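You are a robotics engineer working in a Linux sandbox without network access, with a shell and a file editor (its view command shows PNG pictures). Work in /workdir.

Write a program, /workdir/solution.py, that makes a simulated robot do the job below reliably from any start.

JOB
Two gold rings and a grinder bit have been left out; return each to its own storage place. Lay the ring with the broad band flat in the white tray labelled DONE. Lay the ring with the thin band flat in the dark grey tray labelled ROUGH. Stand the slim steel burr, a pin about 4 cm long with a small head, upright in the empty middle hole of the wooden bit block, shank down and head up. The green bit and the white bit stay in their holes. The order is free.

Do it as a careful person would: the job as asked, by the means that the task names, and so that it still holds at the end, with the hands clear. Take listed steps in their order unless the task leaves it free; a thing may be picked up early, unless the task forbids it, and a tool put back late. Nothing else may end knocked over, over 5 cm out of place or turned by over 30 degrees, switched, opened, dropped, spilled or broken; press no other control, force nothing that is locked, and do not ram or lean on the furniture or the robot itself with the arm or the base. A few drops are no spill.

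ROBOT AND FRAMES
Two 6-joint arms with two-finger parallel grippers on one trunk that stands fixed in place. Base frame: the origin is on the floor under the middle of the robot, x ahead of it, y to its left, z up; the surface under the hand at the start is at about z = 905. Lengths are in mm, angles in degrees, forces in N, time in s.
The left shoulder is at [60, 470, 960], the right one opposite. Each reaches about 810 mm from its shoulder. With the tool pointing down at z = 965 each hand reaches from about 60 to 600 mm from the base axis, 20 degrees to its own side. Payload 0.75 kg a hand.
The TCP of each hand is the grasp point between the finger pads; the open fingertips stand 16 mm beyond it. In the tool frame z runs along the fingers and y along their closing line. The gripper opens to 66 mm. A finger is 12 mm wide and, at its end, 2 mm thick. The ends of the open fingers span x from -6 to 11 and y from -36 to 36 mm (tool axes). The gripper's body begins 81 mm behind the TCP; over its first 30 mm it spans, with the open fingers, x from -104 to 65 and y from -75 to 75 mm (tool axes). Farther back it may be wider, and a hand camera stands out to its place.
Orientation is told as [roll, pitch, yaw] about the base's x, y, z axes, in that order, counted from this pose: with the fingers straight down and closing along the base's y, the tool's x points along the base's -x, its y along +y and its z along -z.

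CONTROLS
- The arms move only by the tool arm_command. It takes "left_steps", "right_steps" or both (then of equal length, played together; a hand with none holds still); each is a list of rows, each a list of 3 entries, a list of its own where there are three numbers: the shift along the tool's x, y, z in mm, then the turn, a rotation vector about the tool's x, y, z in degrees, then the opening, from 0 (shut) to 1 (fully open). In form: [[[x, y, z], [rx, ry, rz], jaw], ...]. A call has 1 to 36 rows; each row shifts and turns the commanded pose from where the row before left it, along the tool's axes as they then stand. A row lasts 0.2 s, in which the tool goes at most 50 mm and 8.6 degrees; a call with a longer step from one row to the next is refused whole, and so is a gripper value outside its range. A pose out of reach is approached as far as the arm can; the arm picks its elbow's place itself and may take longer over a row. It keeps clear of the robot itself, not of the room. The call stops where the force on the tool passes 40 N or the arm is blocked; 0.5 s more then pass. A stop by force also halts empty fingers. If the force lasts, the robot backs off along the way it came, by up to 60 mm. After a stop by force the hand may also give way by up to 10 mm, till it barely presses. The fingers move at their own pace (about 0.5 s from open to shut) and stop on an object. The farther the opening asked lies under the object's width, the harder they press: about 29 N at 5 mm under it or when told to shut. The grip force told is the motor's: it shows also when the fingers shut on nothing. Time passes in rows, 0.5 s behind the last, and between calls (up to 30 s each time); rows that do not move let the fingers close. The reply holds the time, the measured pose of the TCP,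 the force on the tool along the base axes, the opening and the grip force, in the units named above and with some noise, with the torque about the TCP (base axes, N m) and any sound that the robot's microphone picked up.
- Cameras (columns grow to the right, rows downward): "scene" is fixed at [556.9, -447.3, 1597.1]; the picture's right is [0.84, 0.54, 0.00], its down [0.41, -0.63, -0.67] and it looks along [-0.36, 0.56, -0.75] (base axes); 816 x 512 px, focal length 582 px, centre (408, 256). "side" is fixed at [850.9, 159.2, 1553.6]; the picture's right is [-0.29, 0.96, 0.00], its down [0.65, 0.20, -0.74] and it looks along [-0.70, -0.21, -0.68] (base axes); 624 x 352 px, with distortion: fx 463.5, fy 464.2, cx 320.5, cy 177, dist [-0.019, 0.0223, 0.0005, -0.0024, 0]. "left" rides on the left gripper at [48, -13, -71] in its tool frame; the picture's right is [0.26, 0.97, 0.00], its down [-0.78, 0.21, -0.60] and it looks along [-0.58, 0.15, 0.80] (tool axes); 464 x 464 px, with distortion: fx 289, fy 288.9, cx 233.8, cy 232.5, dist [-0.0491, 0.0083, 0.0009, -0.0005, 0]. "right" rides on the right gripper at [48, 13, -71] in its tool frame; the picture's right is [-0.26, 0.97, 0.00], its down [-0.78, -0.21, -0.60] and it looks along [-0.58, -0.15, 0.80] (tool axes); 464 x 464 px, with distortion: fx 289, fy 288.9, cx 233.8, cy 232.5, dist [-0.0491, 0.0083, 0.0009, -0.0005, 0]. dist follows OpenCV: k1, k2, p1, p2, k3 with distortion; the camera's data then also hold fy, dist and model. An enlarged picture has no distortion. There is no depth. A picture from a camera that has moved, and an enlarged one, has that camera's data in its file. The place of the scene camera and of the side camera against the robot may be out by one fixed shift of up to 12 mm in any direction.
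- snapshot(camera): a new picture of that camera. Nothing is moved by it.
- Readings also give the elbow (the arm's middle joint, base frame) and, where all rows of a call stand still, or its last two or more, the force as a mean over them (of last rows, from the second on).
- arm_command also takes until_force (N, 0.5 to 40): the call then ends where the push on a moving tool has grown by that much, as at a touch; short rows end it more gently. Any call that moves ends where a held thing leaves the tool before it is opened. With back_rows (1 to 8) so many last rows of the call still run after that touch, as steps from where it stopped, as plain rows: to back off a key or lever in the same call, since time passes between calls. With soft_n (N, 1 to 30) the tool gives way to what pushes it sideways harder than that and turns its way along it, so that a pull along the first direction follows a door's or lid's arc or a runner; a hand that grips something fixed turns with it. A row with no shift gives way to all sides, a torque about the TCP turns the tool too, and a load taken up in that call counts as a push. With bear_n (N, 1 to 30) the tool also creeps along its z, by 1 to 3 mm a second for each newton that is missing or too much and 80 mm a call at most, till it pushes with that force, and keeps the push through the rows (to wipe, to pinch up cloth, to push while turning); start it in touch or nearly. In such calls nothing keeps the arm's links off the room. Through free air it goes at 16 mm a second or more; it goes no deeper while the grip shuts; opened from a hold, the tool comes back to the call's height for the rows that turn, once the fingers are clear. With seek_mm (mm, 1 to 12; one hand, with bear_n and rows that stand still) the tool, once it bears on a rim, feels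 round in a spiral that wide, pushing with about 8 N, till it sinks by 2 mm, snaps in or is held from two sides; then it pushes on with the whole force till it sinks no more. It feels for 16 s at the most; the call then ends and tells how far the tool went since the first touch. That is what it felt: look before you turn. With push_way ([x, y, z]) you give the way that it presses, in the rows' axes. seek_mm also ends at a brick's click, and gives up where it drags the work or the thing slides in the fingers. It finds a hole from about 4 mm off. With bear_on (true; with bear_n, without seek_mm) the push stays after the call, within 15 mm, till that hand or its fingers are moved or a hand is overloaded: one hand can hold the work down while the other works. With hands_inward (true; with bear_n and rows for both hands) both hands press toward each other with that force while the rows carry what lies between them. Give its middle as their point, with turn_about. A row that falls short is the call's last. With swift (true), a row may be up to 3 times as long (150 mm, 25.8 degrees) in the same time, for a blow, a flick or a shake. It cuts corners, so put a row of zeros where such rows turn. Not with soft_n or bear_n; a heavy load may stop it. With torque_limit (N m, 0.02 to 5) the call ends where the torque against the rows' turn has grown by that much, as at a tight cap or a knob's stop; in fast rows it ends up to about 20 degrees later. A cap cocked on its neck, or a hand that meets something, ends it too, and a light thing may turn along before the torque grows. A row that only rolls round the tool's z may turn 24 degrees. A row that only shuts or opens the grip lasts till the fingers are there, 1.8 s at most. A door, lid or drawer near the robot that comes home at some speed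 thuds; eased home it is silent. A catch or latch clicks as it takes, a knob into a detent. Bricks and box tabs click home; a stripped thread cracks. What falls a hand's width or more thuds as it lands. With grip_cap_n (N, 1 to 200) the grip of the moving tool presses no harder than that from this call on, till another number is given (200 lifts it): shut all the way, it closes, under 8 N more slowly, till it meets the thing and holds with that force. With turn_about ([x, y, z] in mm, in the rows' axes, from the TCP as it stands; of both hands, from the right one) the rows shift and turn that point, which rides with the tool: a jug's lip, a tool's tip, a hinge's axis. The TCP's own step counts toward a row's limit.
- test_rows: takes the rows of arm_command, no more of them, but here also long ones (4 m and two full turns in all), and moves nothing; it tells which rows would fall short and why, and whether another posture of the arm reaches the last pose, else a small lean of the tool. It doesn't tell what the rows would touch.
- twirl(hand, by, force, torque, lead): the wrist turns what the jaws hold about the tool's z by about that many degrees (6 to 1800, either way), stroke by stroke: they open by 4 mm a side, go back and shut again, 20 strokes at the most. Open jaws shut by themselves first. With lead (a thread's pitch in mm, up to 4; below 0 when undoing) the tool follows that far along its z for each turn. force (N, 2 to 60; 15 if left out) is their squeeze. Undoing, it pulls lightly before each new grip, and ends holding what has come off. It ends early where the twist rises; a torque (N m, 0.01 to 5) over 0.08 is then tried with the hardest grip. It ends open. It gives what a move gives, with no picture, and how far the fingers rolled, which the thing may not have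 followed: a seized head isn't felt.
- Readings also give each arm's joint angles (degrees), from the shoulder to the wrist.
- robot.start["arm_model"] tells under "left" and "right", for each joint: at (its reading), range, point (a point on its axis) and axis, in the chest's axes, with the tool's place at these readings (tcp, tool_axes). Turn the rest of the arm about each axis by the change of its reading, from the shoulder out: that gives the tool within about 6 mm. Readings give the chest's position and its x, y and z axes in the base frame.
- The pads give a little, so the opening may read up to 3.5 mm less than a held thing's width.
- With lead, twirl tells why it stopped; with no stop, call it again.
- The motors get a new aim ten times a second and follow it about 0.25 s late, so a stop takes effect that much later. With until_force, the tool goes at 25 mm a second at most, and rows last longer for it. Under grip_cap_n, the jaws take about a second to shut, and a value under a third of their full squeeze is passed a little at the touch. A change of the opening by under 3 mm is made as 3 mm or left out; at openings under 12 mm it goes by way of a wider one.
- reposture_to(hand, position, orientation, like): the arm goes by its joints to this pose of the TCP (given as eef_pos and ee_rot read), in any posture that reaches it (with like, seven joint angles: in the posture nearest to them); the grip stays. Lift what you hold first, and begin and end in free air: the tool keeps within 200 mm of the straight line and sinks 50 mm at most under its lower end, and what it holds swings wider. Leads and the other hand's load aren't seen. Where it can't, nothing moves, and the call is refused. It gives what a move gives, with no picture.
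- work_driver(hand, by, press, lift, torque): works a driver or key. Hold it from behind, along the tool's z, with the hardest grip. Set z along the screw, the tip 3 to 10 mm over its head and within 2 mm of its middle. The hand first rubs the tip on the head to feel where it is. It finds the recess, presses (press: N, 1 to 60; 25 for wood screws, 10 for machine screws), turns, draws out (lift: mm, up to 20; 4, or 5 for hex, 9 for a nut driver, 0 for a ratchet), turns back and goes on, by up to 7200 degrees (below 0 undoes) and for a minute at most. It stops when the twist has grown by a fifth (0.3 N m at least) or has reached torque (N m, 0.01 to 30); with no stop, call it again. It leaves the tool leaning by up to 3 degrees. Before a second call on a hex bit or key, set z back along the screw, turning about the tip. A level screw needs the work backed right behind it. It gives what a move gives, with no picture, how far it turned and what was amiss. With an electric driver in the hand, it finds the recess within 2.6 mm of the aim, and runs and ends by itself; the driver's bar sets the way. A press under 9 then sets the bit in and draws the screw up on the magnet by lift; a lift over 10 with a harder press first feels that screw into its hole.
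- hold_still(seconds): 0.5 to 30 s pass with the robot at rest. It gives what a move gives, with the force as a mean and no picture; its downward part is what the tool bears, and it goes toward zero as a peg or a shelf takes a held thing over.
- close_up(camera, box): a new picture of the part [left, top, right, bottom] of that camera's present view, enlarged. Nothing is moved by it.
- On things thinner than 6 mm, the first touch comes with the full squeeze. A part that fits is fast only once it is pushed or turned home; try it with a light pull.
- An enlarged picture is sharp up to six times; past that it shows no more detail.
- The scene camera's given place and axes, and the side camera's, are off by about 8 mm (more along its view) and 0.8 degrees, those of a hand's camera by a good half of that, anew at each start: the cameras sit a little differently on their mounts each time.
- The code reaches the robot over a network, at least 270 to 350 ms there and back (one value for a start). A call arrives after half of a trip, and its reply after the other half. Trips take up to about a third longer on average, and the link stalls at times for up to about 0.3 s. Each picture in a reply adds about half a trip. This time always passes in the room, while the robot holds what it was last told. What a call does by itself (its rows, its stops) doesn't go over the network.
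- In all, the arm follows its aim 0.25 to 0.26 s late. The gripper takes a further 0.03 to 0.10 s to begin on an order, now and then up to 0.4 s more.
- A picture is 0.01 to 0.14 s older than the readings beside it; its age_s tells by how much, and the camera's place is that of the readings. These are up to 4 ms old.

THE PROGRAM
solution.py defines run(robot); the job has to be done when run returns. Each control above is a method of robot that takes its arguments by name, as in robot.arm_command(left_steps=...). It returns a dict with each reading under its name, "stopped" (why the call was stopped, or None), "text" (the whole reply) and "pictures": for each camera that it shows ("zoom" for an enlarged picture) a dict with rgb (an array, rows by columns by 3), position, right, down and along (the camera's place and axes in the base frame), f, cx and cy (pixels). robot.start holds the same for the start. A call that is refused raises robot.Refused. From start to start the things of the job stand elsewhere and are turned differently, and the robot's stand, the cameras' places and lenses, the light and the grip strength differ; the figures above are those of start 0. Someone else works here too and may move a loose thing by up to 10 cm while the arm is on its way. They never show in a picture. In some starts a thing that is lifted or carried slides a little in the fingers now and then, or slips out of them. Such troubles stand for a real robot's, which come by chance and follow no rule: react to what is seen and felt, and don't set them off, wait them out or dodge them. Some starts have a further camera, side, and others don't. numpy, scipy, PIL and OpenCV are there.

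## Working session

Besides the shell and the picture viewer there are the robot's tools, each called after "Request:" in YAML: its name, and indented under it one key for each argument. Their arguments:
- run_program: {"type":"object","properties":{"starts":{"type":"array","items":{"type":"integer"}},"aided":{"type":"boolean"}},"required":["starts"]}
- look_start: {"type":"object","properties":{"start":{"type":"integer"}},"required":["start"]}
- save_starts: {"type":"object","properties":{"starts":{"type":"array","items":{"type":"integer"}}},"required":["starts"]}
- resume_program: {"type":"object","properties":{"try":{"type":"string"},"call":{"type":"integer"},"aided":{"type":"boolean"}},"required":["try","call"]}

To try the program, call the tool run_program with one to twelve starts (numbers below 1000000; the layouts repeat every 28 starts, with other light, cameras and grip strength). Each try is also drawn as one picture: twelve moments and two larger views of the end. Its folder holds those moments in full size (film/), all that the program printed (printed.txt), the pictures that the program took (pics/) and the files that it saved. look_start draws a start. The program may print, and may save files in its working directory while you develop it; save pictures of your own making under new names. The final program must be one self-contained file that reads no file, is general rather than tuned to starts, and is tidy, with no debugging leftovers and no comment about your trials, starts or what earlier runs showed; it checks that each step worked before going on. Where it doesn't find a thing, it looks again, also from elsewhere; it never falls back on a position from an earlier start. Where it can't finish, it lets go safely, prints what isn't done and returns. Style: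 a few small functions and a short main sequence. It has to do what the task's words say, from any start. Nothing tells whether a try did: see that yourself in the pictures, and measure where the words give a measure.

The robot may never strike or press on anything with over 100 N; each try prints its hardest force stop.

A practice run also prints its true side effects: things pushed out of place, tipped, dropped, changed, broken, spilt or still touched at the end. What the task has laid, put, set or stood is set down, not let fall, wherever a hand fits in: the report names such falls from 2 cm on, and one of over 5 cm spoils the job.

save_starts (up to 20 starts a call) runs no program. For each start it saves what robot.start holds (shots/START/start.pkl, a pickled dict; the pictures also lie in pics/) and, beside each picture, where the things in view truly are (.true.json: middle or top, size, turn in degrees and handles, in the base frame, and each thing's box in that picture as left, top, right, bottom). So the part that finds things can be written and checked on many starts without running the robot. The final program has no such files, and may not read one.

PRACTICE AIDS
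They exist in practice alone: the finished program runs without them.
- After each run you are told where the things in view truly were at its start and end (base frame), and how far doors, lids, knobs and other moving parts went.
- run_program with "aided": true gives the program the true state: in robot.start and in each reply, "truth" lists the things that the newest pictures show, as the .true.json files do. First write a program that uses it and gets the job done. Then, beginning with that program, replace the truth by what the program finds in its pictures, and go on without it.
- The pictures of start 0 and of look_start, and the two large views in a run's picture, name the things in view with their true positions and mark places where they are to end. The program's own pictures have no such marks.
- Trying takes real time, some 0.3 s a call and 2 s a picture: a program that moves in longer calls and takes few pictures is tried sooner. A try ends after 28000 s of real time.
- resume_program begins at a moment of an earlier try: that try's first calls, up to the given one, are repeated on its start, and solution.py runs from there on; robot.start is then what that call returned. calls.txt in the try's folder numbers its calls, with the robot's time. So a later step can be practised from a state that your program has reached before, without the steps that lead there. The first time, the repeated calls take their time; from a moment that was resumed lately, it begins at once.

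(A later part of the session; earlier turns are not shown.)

```bash
cd /workdir; cat fin/ed.py; wc -l fin/*.py; cat fin/a.py
```

```text
import sys
A,B,C=(f'/workdir/fin/{n}.py' for n in 'abc')
def sub(path, pairs):
    s=open(path).read()
    for a,b in pairs:
        assert s.count(a)==1,(path,a,s.count(a))
        s=s.replace(a,b)
    open(path,'w').write(s)
def cut(path,a,b,new):
    s=open(path).read(); i=s.index(a); j=s.index(b,i) if b else len(s)
    open(path,'w').write(s[:i]+new+s[j:])
def source(): return ''.join(open(p).read() for p in (A,B,C))
def build(*extra):
    s=source(); open('/workdir/out/final.py','w').write(s)
    for k,l in enumerate(s.split('\n')):
        if len(l)>120: print('long',k+1,len(l))
    s+=''.join(open(f'/workdir/fin/{n}.py').read() for n in extra); compile(s,'s','exec'); open('/workdir/solution.py','w').write(s)
  449 fin/a.py
  239 fin/b.py
   16 fin/brief.py
  534 fin/c.py
   22 fin/drop.py
   17 fin/ed.py
   69 fin/spy.py
 1346 total
"""Lay two rings in their trays and stand the steel burr in the bit block.

Things are found with the hand cameras. The arms are soft and their readings rough, so heights are felt
and the last millimetres are steered by sight. Lengths are in mm and angles in degrees; joints are in radians.
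"""
import itertools
from collections import namedtuple
from contextlib import suppress

import cv2
import numpy as np
from scipy.optimize import least_squares
from scipy.spatial.transform import Rotation

BENCH = 905.0                        # height of the bench top
UP = np.array([0.0, 0.0, 1.0])
DOWN_POSE = np.diag([-1.0, 1.0, -1.0])
TIP = np.array([2.5, 0.0, 16.0])     # middle of the fingers' ends, tool frame
TIP_HALF = 5.0                       # half the width of a finger's end
FULL_OPEN = 66.0
JOINTS = [0, 1, 3, 4, 5, 6]          # the readings' entries that are real joints
SHOULDER = np.eye(6)[1]              # the joint that raises and lowers the whole arm
FRICTION = np.radians([0.15, 0.80, 0.36, 0.15, 0.2, 0.15])    # how far each joint trails its command


class Trouble(Exception):
    """A step did not work out."""


# ---------------------------------------------------------------- geometry

def unit(v):
    return v / np.linalg.norm(v, axis=-1, keepdims=True)


def turn(vector):
    """Rotation matrix of a rotation vector."""
    return cv2.Rodrigues(np.radians(np.asarray(vector, float)))[0]


def turn_of(matrix):
    return Rotation.from_matrix(matrix).as_rotvec(degrees=True)


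def way(heading):
    return np.array([np.cos(np.radians(heading)), np.sin(np.radians(heading)), 0.0])


def heading_of(v):
    return np.degrees(np.arctan2(v[1], v[0]))


def wrap(angle):
    return (angle + 180) % 360 - 180


def at_height(point, height):
    return np.array([point[0], point[1], BENCH + height])


def hit(place, rays, z):
    """Where rays from a place meet a level plane."""
    return place + rays * (z - place[..., 2:]) / rays[..., 2:]


def nearest_to(lines):
    """The point nearest to some lines, each given by a point and a direction."""
    across = [np.eye(3) - np.outer(ray, ray) for _, ray in lines]
    return np.linalg.solve(sum(across), sum(a @ point for a, (point, _) in zip(across, lines)))


def grid(us, vs):
    return np.stack(np.meshgrid(us, vs, indexing="ij"), -1)


def tool_axes(heading, lean):
    """The fingers lean from straight down toward the heading; the camera is on their rear side."""
    return turn(heading * UP) @ turn([0, -lean, 0]) @ DOWN_POSE


def angles_of(axes):
    heading = heading_of(axes[:, 1]) - 90
    return np.array([heading, np.degrees(np.arctan2(axes[:, 2] @ way(heading), -axes[2, 2]))])


def pose_at(point, height, heading, lean=0.0):
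    """A pose is the fingertips' place followed by the hand's heading and lean."""
    return np.r_[at_height(point, height), heading, lean]


def lifted(pose, height):
    return pose_at(pose, max(height, pose[2] - BENCH), *pose[3:])


def between(poses, pace, swing):
    """Steps of at most `pace` mm and `swing` degrees from the first pose through the others."""
    legs = [(a, b, max(np.linalg.norm((b - a)[:3]) / pace, np.linalg.norm((b - a)[3:]) / swing))
            for a, b in zip(poses, poses[1:])]
    return np.vstack([np.linspace(a, b, int(count) + 2)[1:] for a, b, count in legs])


def finger(opening, side, margin=0.0):
    """Corners of one finger, from the fingertips' middle, in tool axes."""
    sections = (TIP_HALF, 0, 2, margin), (12, 0, 9, -20), (27, 6, 24, -62), (27, 12, 40, -80)
    return np.array([[x * (half + margin), side * (opening / 2 + y), z] for half, inner, outer, z in sections
                     for x in (-1, 1) for y in (inner - margin, outer + margin)])


# ---------------------------------------------------------------- pictures

def camera_axes(picture):
    return Rotation.from_matrix(np.array([picture["right"], picture["down"], picture["along"]]).T).as_matrix()


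class View:
    """A hand's picture, with the hand's pose and the place and axes of the camera on it."""

    def __init__(self, picture, tcp, tool, mount):
        self.rgb, self.tcp, self.tool = picture["rgb"], tcp, tool
        self.place, self.axes = tcp + tool @ mount[0], tool @ mount[1]
        self.focal = np.array([picture["f"], picture.get("fy", picture["f"])])
        self.centre = np.array([picture["cx"], picture["cy"]])
        self.k1, self.k2 = picture.get("dist", [0, 0])[:2]
        self.free = np.ones(self.rgb.shape[:2], np.uint8)

    def pixels(self, points):
        d = (points - self.place) @ self.axes
        xy = d[..., :2] / np.maximum(d[..., 2:], 1.0)
        r2 = np.minimum((xy ** 2).sum(-1, keepdims=True), 2.0)
        return self.centre + self.focal * xy * (1 + self.k1 * r2 + self.k2 * r2 ** 2)

    def cover(self, corners):
        """The part of the picture that a convex body takes up."""
        outline = np.clip(self.pixels(corners), -2e4, 2e4).astype(np.int32)
        return cv2.fillConvexPoly(np.zeros_like(self.free), cv2.convexHull(outline), 1)

    def hide(self, corners):
        """Mask a body, given from the fingertips in tool axes."""
        self.free = self.free & ~self.cover(self.tcp + (TIP + corners) @ self.tool.T)

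    def sample(self, points):
        """Colours at a grid of points, and which of them are in sight."""
        uv = np.float32(self.pixels(points) - 0.5)
        rgb = cv2.remap(np.float32(self.rgb), uv, None, cv2.INTER_LINEAR, borderMode=cv2.BORDER_REPLICATE)
        return rgb, cv2.remap(self.free, uv, None, cv2.INTER_NEAREST) > 0


class Plan:
    """A view redrawn on a plane; unless told otherwise it is level, with rows along x and columns along y."""

    def __init__(self, view, middle, half, step, ways=np.eye(3)[:2]):
        half = np.broadcast_to(half, 2)
        self.middle, self.step, self.ways, self.origin = middle, step, ways, middle - half @ ways
        self.points = self.point(grid(*[np.arange(int(2 * h / step) + 1) for h in half]))
        self.rgb, self.seen = view.sample(self.points)
        self.log = np.log(self.rgb + 8)

    def point(self, index):
        return self.origin + np.asarray(index) * self.step @ self.ways


def facing(view, middle, along, half, step=0.1):
    """A plan that faces the camera, with its rows running along a direction in space."""
    return Plan(view, middle, half, step, np.array([along, unit(np.cross(along, middle - view.place))]))


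def blur(image, sigma):
    return cv2.GaussianBlur(np.asarray(image, np.float32), (0, 0), sigma)


def shrink(mask, radius):
    return cv2.erode(mask.astype(np.uint8), np.ones((2 * radius + 1,) * 2, np.uint8)) > 0


def peak(scores):
    """Sub-pixel index and value of a map's highest point."""
    index = np.array(np.unravel_index(np.argmax(scores), scores.shape))
    top, fine = scores[tuple(index)], index.astype(float)
    for axis, step in enumerate(np.eye(scores.ndim, dtype=int)):
        if 0 < index[axis] < scores.shape[axis] - 1:
            low, high = scores[tuple(index - step)], scores[tuple(index + step)]
            fine[axis] += 0.5 * (high - low) / max(2 * top - low - high, 1e-9)
    return fine, top


# ---------------------------------------------------------------- the arms

class Chain:
    """Kinematics of one arm in the frame of its readings."""

    def __init__(self, start, name):
        model, chest = start["arm_model"][name], np.array(start["chest position"])
        self.home = np.radians(np.array(model["at"])[JOINTS])
        self.limits = np.radians(np.array(model["range"])[JOINTS])
        self.points = np.array(model["point"])[JOINTS] + chest
        self.axes = unit(np.array(model["axis"])[JOINTS])
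        self.tcp = np.array(model["tcp"]) + chest
        self.tool = Rotation.from_matrix(np.array(model["tool_axes"]).T).as_matrix()

    def pose(self, joints):
        """TCP, tool axes and Jacobian."""
        rot, shift, axes, points = np.eye(3), np.zeros(3), [], []
        for axis, point, angle in zip(self.axes, self.points, joints - self.home):
            axes.append(rot @ axis)
            points.append(rot @ point + shift)
            rot = rot @ cv2.Rodrigues(axis * angle)[0]
            shift = points[-1] - rot @ point
        tcp, axes = rot @ self.tcp + shift, np.array(axes)
        return tcp, rot @ self.tool, np.vstack([np.cross(axes, tcp - np.array(points)).T, axes.T])

    def solve(self, tcp, axes, joints):
        """The posture nearest to `joints` that has this pose, or None."""
        for _ in range(25):
            now, now_axes, jacobian = self.pose(joints)
            error = np.r_[tcp - now, np.radians(turn_of(axes @ now_axes.T))]
            if np.abs(error * [1, 1, 1, 300, 300, 300]).max() < 0.01:
                return joints
            step = np.linalg.lstsq(jacobian, error, rcond=None)[0]
            joints = joints + step / max(1.0, np.abs(step).max() / 0.3)
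        return None

    def easy(self, joints):
        """Is the posture well inside the ranges, with neither elbow nor wrist straight?"""
        spare = np.minimum(joints - self.limits[:, 0], self.limits[:, 1] - joints)
        return np.degrees(spare).min() > 4 and np.degrees(joints[[2, 4]]).min() > 18


class Hand:
    """One arm with its camera. Places are those of the fingertips, corrected by the calibration."""

    def __init__(self, robot, name):
        self.robot, self.name, self.side = robot, name, 1 if name == "left" else -1
        self.chain = Chain(robot.start, name)
        self.shoulder = self.chain.points[1]
        self.bias, self.offset = np.eye(3), np.zeros(3)      # turn and shift from the readings to the bench
        self.drift = np.zeros(3)                             # shift from the readings to the last picture's data
        self.sag, self.play = np.zeros(6), FRICTION          # what each joint lacks by weight and by friction
        self.read(robot.start)
        self.commanded, self.angles, self.aim, self.jaw = (self.tcp, DOWN_POSE), np.zeros(2), self.joints, FULL_OPEN
        self.picture = robot.start["pictures"][name]
        self.mount = self.given_mount = (self.read_axes.T @ (self.picture["position"] - self.tcp),
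                                         self.read_axes.T @ camera_axes(self.picture))

    def call(self, control, **arguments):
        try:
            return getattr(self.robot, control)(**arguments)
        except self.robot.Refused as refusal:
            raise Trouble(f"{control} was refused: {refusal}") from None

    def read(self, reply):
        self.tcp = np.array(reply[self.name + "_eef_pos"])
        self.read_axes = Rotation.from_euler("xyz", reply[self.name + "_ee_rot"], degrees=True).as_matrix() @ DOWN_POSE
        self.joints = np.radians(np.array(reply[self.name + "_joint angles"])[JOINTS])
        self.opening = reply[self.name + "_opening"]

    @property
    def axes(self):
        return self.bias @ self.read_axes

    @property
    def tip(self):
        return self.tcp + self.drift + self.offset + self.axes @ TIP

    @property
    def eye(self):
        return self.tip + self.axes @ (self.mount[0] - TIP)

    @property
    def pose(self):
        return np.r_[self.tip, self.angles]

    @property
    def holding(self):
        return self.jaw == 0 and self.opening > 0.7

    @property
    def shoulder_motion(self):
        """How the TCP shifts and turns with the shoulder."""
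        return self.chain.pose(self.joints)[2] @ SHOULDER

    def posture(self, tip, axes, near):
        return self.chain.solve(tip - self.drift - self.offset - axes @ TIP, self.bias.T @ axes, near)

    def present_posture(self):
        return self.posture(self.tip, self.axes, self.joints)

    def route(self, poses):
        """The present posture and those that follow for these poses, as far as they are in reach."""
        path = [self.present_posture()]
        for pose in poses:
            joints = self.posture(pose[:3], tool_axes(*pose[3:]), path[-1])
            if joints is None:
                break
            path.append(joints)

    def reaches(self, *poses):
        steps = between([self.pose, *poses], 60.0, 12.0)
        path = self.route(steps)
        return len(path) > len(steps) and all(map(self.chain.easy, path[2:]))

    def rows(self, postures):
        """The rows that lead through these postures, each with the pose that it commands."""
        tcp, axes = self.commanded
        for goal, goal_axes, _ in map(self.chain.pose, postures):
            count = int(max(np.linalg.norm(goal - tcp) / 45, np.linalg.norm(turn_of(axes.T @ goal_axes)) / 8)) + 1
            for left in range(count, 0, -1):
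                shift, spin = axes.T @ (goal - tcp) / left, turn_of(axes.T @ goal_axes) / left
                tcp, axes = tcp + axes @ shift, axes @ turn(spin)
                yield [shift.tolist(), spin.tolist(), self.jaw / FULL_OPEN], (tcp, axes)

    def send(self, postures):
        rows = list(self.rows(postures))
        for start in range(0, len(rows), 36):
            steps, poses = zip(*rows[start:start + 36])
            reply = self.call("arm_command", **{self.name + "_steps": list(steps)})
            self.read(reply)
            self.commanded = poses[-1]
            if reply["stopped"]:
                self.commanded, self.aim = (self.tcp, self.read_axes), self.joints
                self.angles = self.angles + wrap(angles_of(self.axes) - self.angles)
                raise Trouble(f"the {self.name} arm {reply['stopped']}")

    def move(self, goal, pace=30.0):
        """A straight move through free air. Each joint is led by what it trails, which the move also learns."""
        steps = between([self.pose, goal], pace, 5.5)
        path = self.route(steps)
        if len(path) <= len(steps):
            raise Trouble(f"the {self.name} arm does not reach {goal[:3].round()}")
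        ways = np.clip(np.degrees(np.diff(path, axis=0)) * len(steps) / 0.15, -1, 1)
        led = list(path[1:] + self.sag + ways * self.play)
        self.angles, self.aim = goal[3:], path[-1] + self.sag
        self.send(led + [led[-1], self.aim])
        miss = path[-1] - self.present_posture()
        self.sag = np.clip(self.sag + 0.3 * miss, -0.03, 0.03)
        self.play = np.clip(self.play + 0.3 * miss * ways[-1], 0.5 * FRICTION, 1.8 * FRICTION)

    def shift(self, by, pace):
        self.move(self.pose + np.r_[by, 0, 0], pace)

    def nod(self, level):
        """Rise to a level by the shoulder alone, so that friction keeps the other joints put."""
        rate = self.shoulder_motion[2]
        step, lead = (level - self.tip[2]) / rate, np.sign(rate) * self.play
        self.aim = self.aim + SHOULDER * (self.present_posture() + self.sag + step - self.aim)
        self.send([self.aim + SHOULDER * (lead - left * step) for left in (0.75, 0.5, 0.25, 0, 0)] + [self.aim])

    def touch(self, level, step=2.5, depth=20.0):
        """Sink by the shoulder in short steps until the hand rests on something, or is `depth` under the level.

        Friction also halts the arm for some steps, so a halt must last longer at the outset and high over the level.
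        """
        down = -SHOULDER / self.shoulder_motion[2]
        lead, lowest, still = np.sign(down) * self.play, self.tip[2], -2
        self.aim = self.aim - lead / 2
        while self.tip[2] > level - depth and still < np.interp(self.tip[2] - level, [1.5, 4.5], [2, 6]):
            self.aim = self.aim + step * down
            self.send([self.aim + lead] * 2)
            lowest, still = (self.tip[2], 0) if self.tip[2] < lowest - 0.4 * step else (lowest, still + 1)

    def grip(self, opening):
        self.jaw = opening
        self.send([self.aim] * 3)

    def reading_of(self, picture):
        """The TCP and the tool's axes when a picture was taken."""
        tool = camera_axes(picture) @ self.given_mount[1].T
        return picture["position"] - tool @ self.given_mount[0], tool

    def view_of(self, picture):
        """The picture with its camera placed by the calibration and the fingers masked."""
        tcp, tool = self.reading_of(picture)
        view = View(picture, tcp + self.offset, self.bias @ tool, self.mount)
        for side in (-1, 1):
            view.hide(finger(self.opening, side, 0.6))
        return view

    def shoot(self, box=None):
        reply = self.call("close_up", camera=self.name, box=box) if box else self.call("snapshot", camera=self.name)
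        picture = reply["pictures"]["zoom" if box else self.name]
        self.drift = self.reading_of(picture)[0] - self.tcp
        return picture

    def close_up(self, point, half):
        """A view that shows `half` mm to each side of the point."""
        whole = View(self.picture, self.tip - self.axes @ TIP, self.axes, self.mount)
        size, distance = np.array(whole.rgb.shape[1::-1]), (point - whole.place) @ whole.axes[:, 2]
        reach = np.clip(half * whole.focal[0] / distance, size.min() / 12, size.min() / 2)
        middle = np.clip(whole.pixels(point), reach, size - reach)
        return self.view_of(self.shoot(np.r_[middle - reach, middle + reach].round().astype(int).tolist()))


# ---------------------------------------------------------------- calibration

def calibrate_mount(hand, views):
    """Place the camera in the tool frame by where it sees the fingertips, which alone are dark in all views."""
    flat = grid(np.arange(-25, 25, 0.1), np.arange(-55, 55, 0.1))
    points = np.concatenate([flat, np.full_like(flat[..., :1], TIP[2])], -1)
    grey = np.max([view.sample(view.tcp + points @ view.tool.T)[0].mean(-1) for view in views], 0)
    dark, lines = grey < np.percentile(grey, [5, 60]) @ [0.65, 0.35], []
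    for side in (-1, 1):
        _, labels, sizes, _ = cv2.connectedComponentsWithStats(np.uint8(dark & (side * flat[..., 1] > 10)))
        own = points[labels == 1 + np.argmax(sizes[1:, cv2.CC_STAT_AREA])]
        corner = own[np.argmax(own @ [1, -0.6 * side, 0])]
        lines.append((TIP + [TIP_HALF, side * hand.opening / 2, 0], unit(corner - hand.mount[0])))
    hand.mount = nearest_to(lines), hand.mount[1]


def texture(view):
    """The bench's fine pattern, seen from above, and where that is valid."""
    plan = Plan(view, [400, 0, BENCH], (200, 500), 1.0)
    grey = plan.log.mean(-1)
    near = np.linalg.norm(plan.points - view.place, axis=-1) < 1.5 * (view.place[2] - BENCH)
    valid = shrink(plan.seen & near & (grey > np.median(grey[plan.seen & near]) - 0.7), 3)
    fine = blur(grey, 1.2) - blur(grey * valid, 7) / (blur(valid, 7) + 1e-3)
    return plan, np.clip(fine, -0.04, 0.04) * valid, valid


def matches(one_texture, other_texture, half=18, reach=22):
    """Pairs of plan points at which two textures show the same patch."""
    (plan, one, valid), (_, other, other_valid) = one_texture, other_texture
    both, edge, pairs = valid & other_valid, half + reach, []
    for i, j in itertools.product(*[range(edge, n - edge, 12) for n in one.shape]):
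        patch, around = (np.s_[i - size:i + size, j - size:j + size] for size in (half, edge))
        if both[patch].mean() > 0.85:
            index, score = peak(cv2.matchTemplate(other[around], one[patch], cv2.TM_CCOEFF_NORMED))
            if score > 0.55:
                pairs.append([plan.point([i, j]), plan.point(index - reach + [i, j])])
    return np.array(pairs).reshape(-1, 2, 3)


def calibrate_bias(hand, views):
    """Find how the hand is turned against its readings: the bench must look alike from all places."""
    textures = [texture(view) for view in views]
    links = [(i, j, matches(textures[i], textures[j])) for i, j in itertools.combinations(range(len(views)), 2)]

    def errors(x):
        bias, height, own = x[:3], x[3], x[4:].reshape(-1, 6)    # each view may be off by a little of its own

        def on_bench(k, points):
            view, rot = views[k], turn(bias + own[k, :3])
            place = view.tcp + rot @ (view.place - view.tcp) + own[k, 3:] + height * UP
            return hit(place, (points - view.place) @ rot.T, BENCH)[:, :2]

        gaps = np.vstack([on_bench(i, pairs[:, 0]) - on_bench(j, pairs[:, 1]) for i, j, pairs in links]).ravel()
        gaps = np.sign(gaps) * np.sqrt(np.log1p((gaps / 0.6) ** 2))
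        return np.r_[gaps, bias / 4, height / 8, (own / [0.2, 0.2, 0.2, 0.6, 0.6, 0.6]).ravel()]

    hand.bias = turn(least_squares(errors, np.zeros(4 + 6 * len(views))).x[:3]) @ hand.bias
```

```bash
cd /workdir; cat fin/b.py
```

```text
# ---------------------------------------------------------------- matching shapes

Thing = namedtuple("Thing", "score place heading trait", defaults=[0.0, 0.0])    # trait: a ring's band, a tray's shade


def best(things):
    return max(things, key=lambda thing: thing.score)


def apart(one, other):
    return np.linalg.norm((one.place - other.place)[:2])


def is_over(place, thing, half):
    """Is the place over an oblong of this half size around the thing's middle?"""
    return bool(np.all(np.abs((place - thing.place) @ turn(thing.heading * UP))[:2] < half))


def stroke(points, weight=1.0):
    """Line segments through some points and their mirror images: rows of start, end and weight."""
    z = np.array(points, float) @ [1, 1j]
    return np.array([[a, b, weight] for line in (z, z.conj()) for a, b in zip(line, line[1:])])


def oblong(x, y, cut):
    return stroke([(x, 0), (x, y - cut), (x - cut, y), (cut - x, y), (-x, y - cut), (-x, 0)])


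def spots(reach, step):
    return grid(*[np.arange(-(reach // step), reach // step + 1) * step] * 2)


def slab(half, heading, reach, step):
    return blur(np.all(np.abs(spots(reach, step) @ turn(heading * UP)[:2, :2]) < half, -1), 1)


def edges(plan, sigma, faint):
    """Edge strength (0 to 1) with the doubled direction as its phase."""
    smooth = blur(plan.log, sigma / plan.step)
    square = ((np.gradient(smooth, axis=0) + 1j * np.gradient(smooth, axis=1)) ** 2).mean(-1) / plan.step ** 2
    return square / (np.abs(square) + faint ** 2) * shrink(plan.seen, int(2 * sigma / plan.step) + 1)


def excess(plan, channel, other):
    """By how much one colour outweighs another more than it does on the bench."""
    ratio = plan.log[..., channel] - plan.log[..., other]
    return (ratio - np.median(ratio[plan.seen] if plan.seen.any() else ratio)) * plan.seen


def greenness(plan):
    return np.minimum(excess(plan, 1, 0), excess(plan, 1, 2))


def correlate(image, kernel):
    return cv2.filter2D(np.float32(image), -1, np.float32(kernel), borderType=cv2.BORDER_CONSTANT)


def follow(field, outline, heading, step):
    """For each point of a plan, how well the edges follow an outline laid there."""
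    ends, weights = outline[:, :2] * np.exp(1j * np.radians(heading)) / step, outline[:, 2].real
    radius = int(np.abs(ends).max()) + 2
    kernel = np.zeros((2 * radius + 1,) * 2, complex)
    for (a, b), weight in zip(ends, weights):
        points = np.linspace(a, b, int(2 * abs(b - a)) + 2)
        index = (np.round([points.real, points.imag]) + radius).astype(int)
        np.add.at(kernel, tuple(index), -weight * (b - a) ** 2 / abs(b - a) / len(points))
    kernel /= np.abs(ends[:, 1] - ends[:, 0]) @ np.maximum(weights, 0)
    return correlate(field.real, kernel.real) + correlate(field.imag, kernel.imag)


def likeness(image, shape, window, faint):
    """For each point of an image, its correlation with a shape laid there; contrast under `faint` counts less."""
    window = window / window.sum()
    shape = shape - (shape * window).sum()
    spread = np.abs(correlate(image ** 2, window) - correlate(image, window) ** 2)
    return correlate(image, shape * window) / np.sqrt((shape ** 2 * window).sum() * (spread + faint ** 2))


def summits(plan, scores, within, headings=(0,), count=1):
    """The best few places near a plan's middle, out of one score map for each heading."""
    things, near = [], np.all(np.abs(plan.points - plan.middle)[..., :2] < within, -1)
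    for _ in range(count):
        index, score = peak(np.where(near, scores, -1))
        things.append(Thing(score, plan.point(index[1:]), np.interp(index[0], range(len(headings)), headings)))
        near &= np.linalg.norm(plan.points - things[-1].place, axis=-1) > 40
    return things


# ---------------------------------------------------------------- seeing the things

BLOCK_TOP, BIT_MIDDLE, TRAY_FLOOR = 20.0, 43.0, 3.0
TRAY_RIM, BLOCK_EDGE = oblong(69, 49, 6), oblong(45, 20, 1)
HOLE = np.vstack([stroke([1.75 * way(angle)[:2] for angle in np.linspace(0, 100, 9)])]    # the near rim
                 + [stroke([(1.2, y), (-0.5, y)], 0.3) for y in (0.3, 0.9)])              # the shaded far wall
HEAD = np.array([(6.8, 1.5), (8.8, 2.6), (11.5, 3.0), (15, 2.3), (19, 0.4)])
BURR = np.vstack([stroke(HEAD, 1.3), stroke([(-19, 1.5), (6.8, 1.5)]), stroke([(-19, 0), (-19, 1.3)], 4)]
                 + [stroke(HEAD * [1, k], 0.3) for k in (0.25, 0.5, 0.75)]                # the flutes
                 + [stroke([(21 * end, y), (30 * end, y)], -0.5) for end in (-1, 1) for y in (0.7, 1.5)])
TAPER = np.vstack([stroke([(12 + end * x, y), (12 + end * (x - 1), y + 1)])
                   for end in (-1, 1) for x in range(1, 7) for y in (0.3, 1.3, 2.3)])
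SHANK_END = np.vstack([stroke([(-4, 1.5), (-0.3, 1.5)]), stroke([(-0.1, 1.3), (0.35, 0.5), (0.35, 0)], 2),
                       stroke([(1.2, 1.5), (4, 1.5)], -1)])
HEAD_FLANKS = np.split(stroke([(-7, 2.0), (-4, 2.8), (-0.5, 3.0), (3, 2.5), (6, 1.4)]), 2)


def trays_in(view, around, within):
    plan, headings = Plan(view, at_height(around, 15), within + 110, 2.0), range(-3, 184, 3)
    field, calm = edges(plan, 1.6, 0.015), 1 - blur(np.abs(edges(plan, 2.0, 0.05)), 20)
    trays = summits(plan, [follow(field, TRAY_RIM, h, plan.step) * calm for h in headings], within, headings, 2)
    light = plan.log.mean(-1) + 5 * excess(plan, 0, 2)      # the grey tray is darker and bluer than the white one

    def shade(tray):
        out = np.max(np.abs((plan.points - tray.place) @ turn(tray.heading * UP))[..., :2] - [70, 50], -1)
        return np.median(light[plan.seen & (out < -20)]) - np.median(light[plan.seen & (out > 10) & (out < 70)])

    return [tray._replace(trait=shade(tray)) for tray in trays if tray.score > 0.4]


def blocks_in(view, around, within):
    """A wooden oblong under the green bit, heading toward that bit."""
    plan = Plan(view, at_height(around, BIT_MIDDLE), within + 50, 1.0)
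    green = summits(plan, [blur(greenness(plan), 1.5)], within + 35)[0]
    plan, headings = Plan(view, at_height(green.place, BLOCK_TOP), 130, 1.5), range(-4, 185, 4)
    wood, field = np.clip(excess(plan, 0, 1) / 0.25, 0, 1), edges(plan, 1.3, 0.02)
    scores = [likeness(wood, slab((46, 22), h, 90, plan.step), slab((75, 50), h, 90, plan.step), 0.1)
              * follow(field, BLOCK_EDGE, h, plan.step) for h in headings]
    block = summits(plan, scores, 42, headings)[0]
    heading = block.heading + 180 * ((green.place - block.place) @ way(block.heading) < 0)
    return [block._replace(heading=heading)] if green.score > 0.2 and block.score > 0.25 else []


def rings_in(view, around, within):
    plan = Plan(view, at_height(around, 2.5), within + 20, 0.8)
    radius = np.linalg.norm(spots(17, plan.step), axis=-1)
    scores = likeness(blur(excess(plan, 0, 2), 1), blur(np.abs(radius - 8.7) < 1.5, 1), radius < 17, 0.02)
    return [ring for ring in summits(plan, [scores], within, count=3) if ring.score > 0.45]


def rods_in(view, around, within):
    """Short thin things that have no colour, as the burr."""
    plan, headings = Plan(view, at_height(around, 2), within + 35, 1.0), range(-10, 191, 10)
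    grey = np.uint8(plan.log.mean(-1) * 45)
    mark = np.minimum(cv2.absdiff(grey, cv2.medianBlur(grey, 15)) / 45, 0.25) * shrink(plan.seen, 2)
    plain = 1 - np.clip(blur(np.abs(excess(plan, 0, 2)), 3) - 0.1, 0, 0.5)
    scores = [plain * likeness(mark, slab((19, 2), h, 35, plan.step), slab((32, 8), h, 35, plan.step), 0.01)
              for h in headings]
    return [rod for rod in summits(plan, scores, within, headings, 4) if rod.score > 0.55]


def ring_at(view, around, within):
    """Match the gold shape that a flat ring has from this side, for bands of various heights."""
    plan, bands = Plan(view, around, within + 18, 0.25), np.arange(3.0, 7.1, 0.5)
    slant, flat = (around - view.place)[:2] / (view.place - around)[2], spots(18, plan.step)
    hoops = {z: np.abs(np.linalg.norm(flat - z * slant, axis=-1) - 9.2) < 0.7 for z in np.arange(0.25, 7, 0.25)}
    shapes = [np.any([hoop for z, hoop in hoops.items() if z < band], 0) for band in bands]
    gold = -np.expm1(-excess(plan, 0, 2)) * plan.rgb[..., 0]
    gold, *shapes = (np.dstack(np.gradient(blur(image, 2))) for image in [gold] + shapes)
    scores = [np.pad(cv2.matchTemplate(gold, shape, cv2.TM_CCORR_NORMED), len(flat) // 2) for shape in shapes]
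    score, place, band, _ = summits(plan, scores, within, bands)[0]
    return Thing(score, place, trait=band)


def ring_in(view, guess, within):
    """The best match at any distance, as the camera's height over the ring is known only roughly."""
    ray = best(ring_at(view, guess.place + z * UP, within) for z in (-12, 3, 18)).place - view.place
    return best(ring_at(view, hit(view.place, ray, BENCH + z), 6) for z in range(-24, 34, 3))


def burr_marks(field, heading, step):
    """Rims and hems fit the burr's outline too, but its head tapers both ways and the surface around it is bare."""
    frame = slab((29, 11), heading, 31, step) - slab((24, 7), heading, 31, step)
    taper = np.minimum(follow(field, TAPER, heading, step), 0.17)
    return 1.5 * taper - 0.7 * correlate(np.abs(field), frame / frame.sum())


def burr_in(view, guess, within, turns=range(-15, 16, 3), step=0.25, strict=False):
    """Match the outline of the lying burr, heading toward its head."""
    plan, headings = Plan(view, guess.place + 2.4 * UP, within + 29, step), guess.heading + np.array(turns)
    field = edges(plan, step, 0.1)
    scores = [follow(field, BURR, h, step) + (burr_marks(field, h, step) if strict else 0) for h in headings]
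    burr = summits(plan, scores, within, headings)[0]
    return burr._replace(place=burr.place - 2.4 * UP)


def burrs_in(view, guess, within):
    """Look for the burr in any heading."""
    rod = burr_in(view, guess, within, range(0, 360, 6), 0.35, strict=True)
    burr = best(burr_in(view, rod._replace(heading=rod.heading + flip), 8, strict=True) for flip in (0, 180))
    return [burr] if burr.score > 0.61 else []


def middle_hole(view, block):
    """Roughly where the block's middle hole is seen, going by the green bit beside it."""
    beside = 30 * way(block.heading) + (BIT_MIDDLE - BLOCK_TOP) * UP
    green = at_height(block.place, BLOCK_TOP) + beside
    plan = facing(view, green, UP, 60, 0.5)
    bit = slab((8, 3), 0, 14, plan.step)
    index, score = peak(correlate(np.clip(greenness(plan), 0, 0.4), bit - bit.mean()) / bit.sum())
    if score < 0.1:
        raise Trouble("the green bit is not in sight")
    ray = unit(plan.point(index) - view.place)
    return view.place + ray * ((green - view.place) @ ray) - beside


def hole_in(view, around, within):
    plan = Plan(view, around, within + 3, 0.1)
    scores = follow(edges(plan, 0.15, 0.12), HOLE, heading_of(view.place - around), plan.step)
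    return summits(plan, [scores], within)[0]


def hole_by_size(view, hole, heading):
    """Slide the hole along its line of sight till the block's shape has the size that it has in the picture."""
    corners = np.array(list(itertools.product((-44.2, 44.2), (-19.5, 19.5), (-BLOCK_TOP, 0))))
    red, ray = np.log((view.rgb[..., 0] + 8.0) / (view.rgb[..., 1] + 8.0)), unit(hole - view.place)
    wood = (np.clip((red - np.percentile(red[view.free > 0], 25)) / 0.25, 0, 1) - 0.5) * view.free

    def overlap(option):
        farther, turned = option
        return (view.cover(hole + farther * ray + corners @ turn((heading + turned) * UP).T) * wood).sum()

    return hole + ray * max(itertools.product(range(-45, 46), range(-12, 13, 3)), key=overlap)[0]


def shank_end_in(view, end, shank, within):
    """Where the held burr's shank ends, from the fingertips in tool axes."""
    plan = facing(view, view.tcp + view.tool @ (TIP + end), view.tool @ shank, np.add(within, 5))
    index, score = peak(follow(edges(plan, 0.12, 0.2), SHANK_END, 0, plan.step)[50:-50, 50:-50])
    return Thing(score, view.tool.T @ (plan.point(index + 50) - view.tcp) - TIP)


def head_above(view, hole):
    """How well the burr's grey head shows, by both its flanks, where it is when the burr stands in this hole."""
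    plan = facing(view, hole + 24 * UP, UP, (16, 13), 0.15)
    field = edges(plan, 0.25, 0.1)
    scores = [np.min([follow(field, flank, 0, plan.step / size) for flank in HEAD_FLANKS], 0) for size in (0.9, 1, 1.1)]
    grey = np.abs(blur(plan.log[..., 0] - plan.log[..., 2], 10)) < 0.35
    return (np.max(scores, 0) * grey)[60:-60, 30:-30].max()
```

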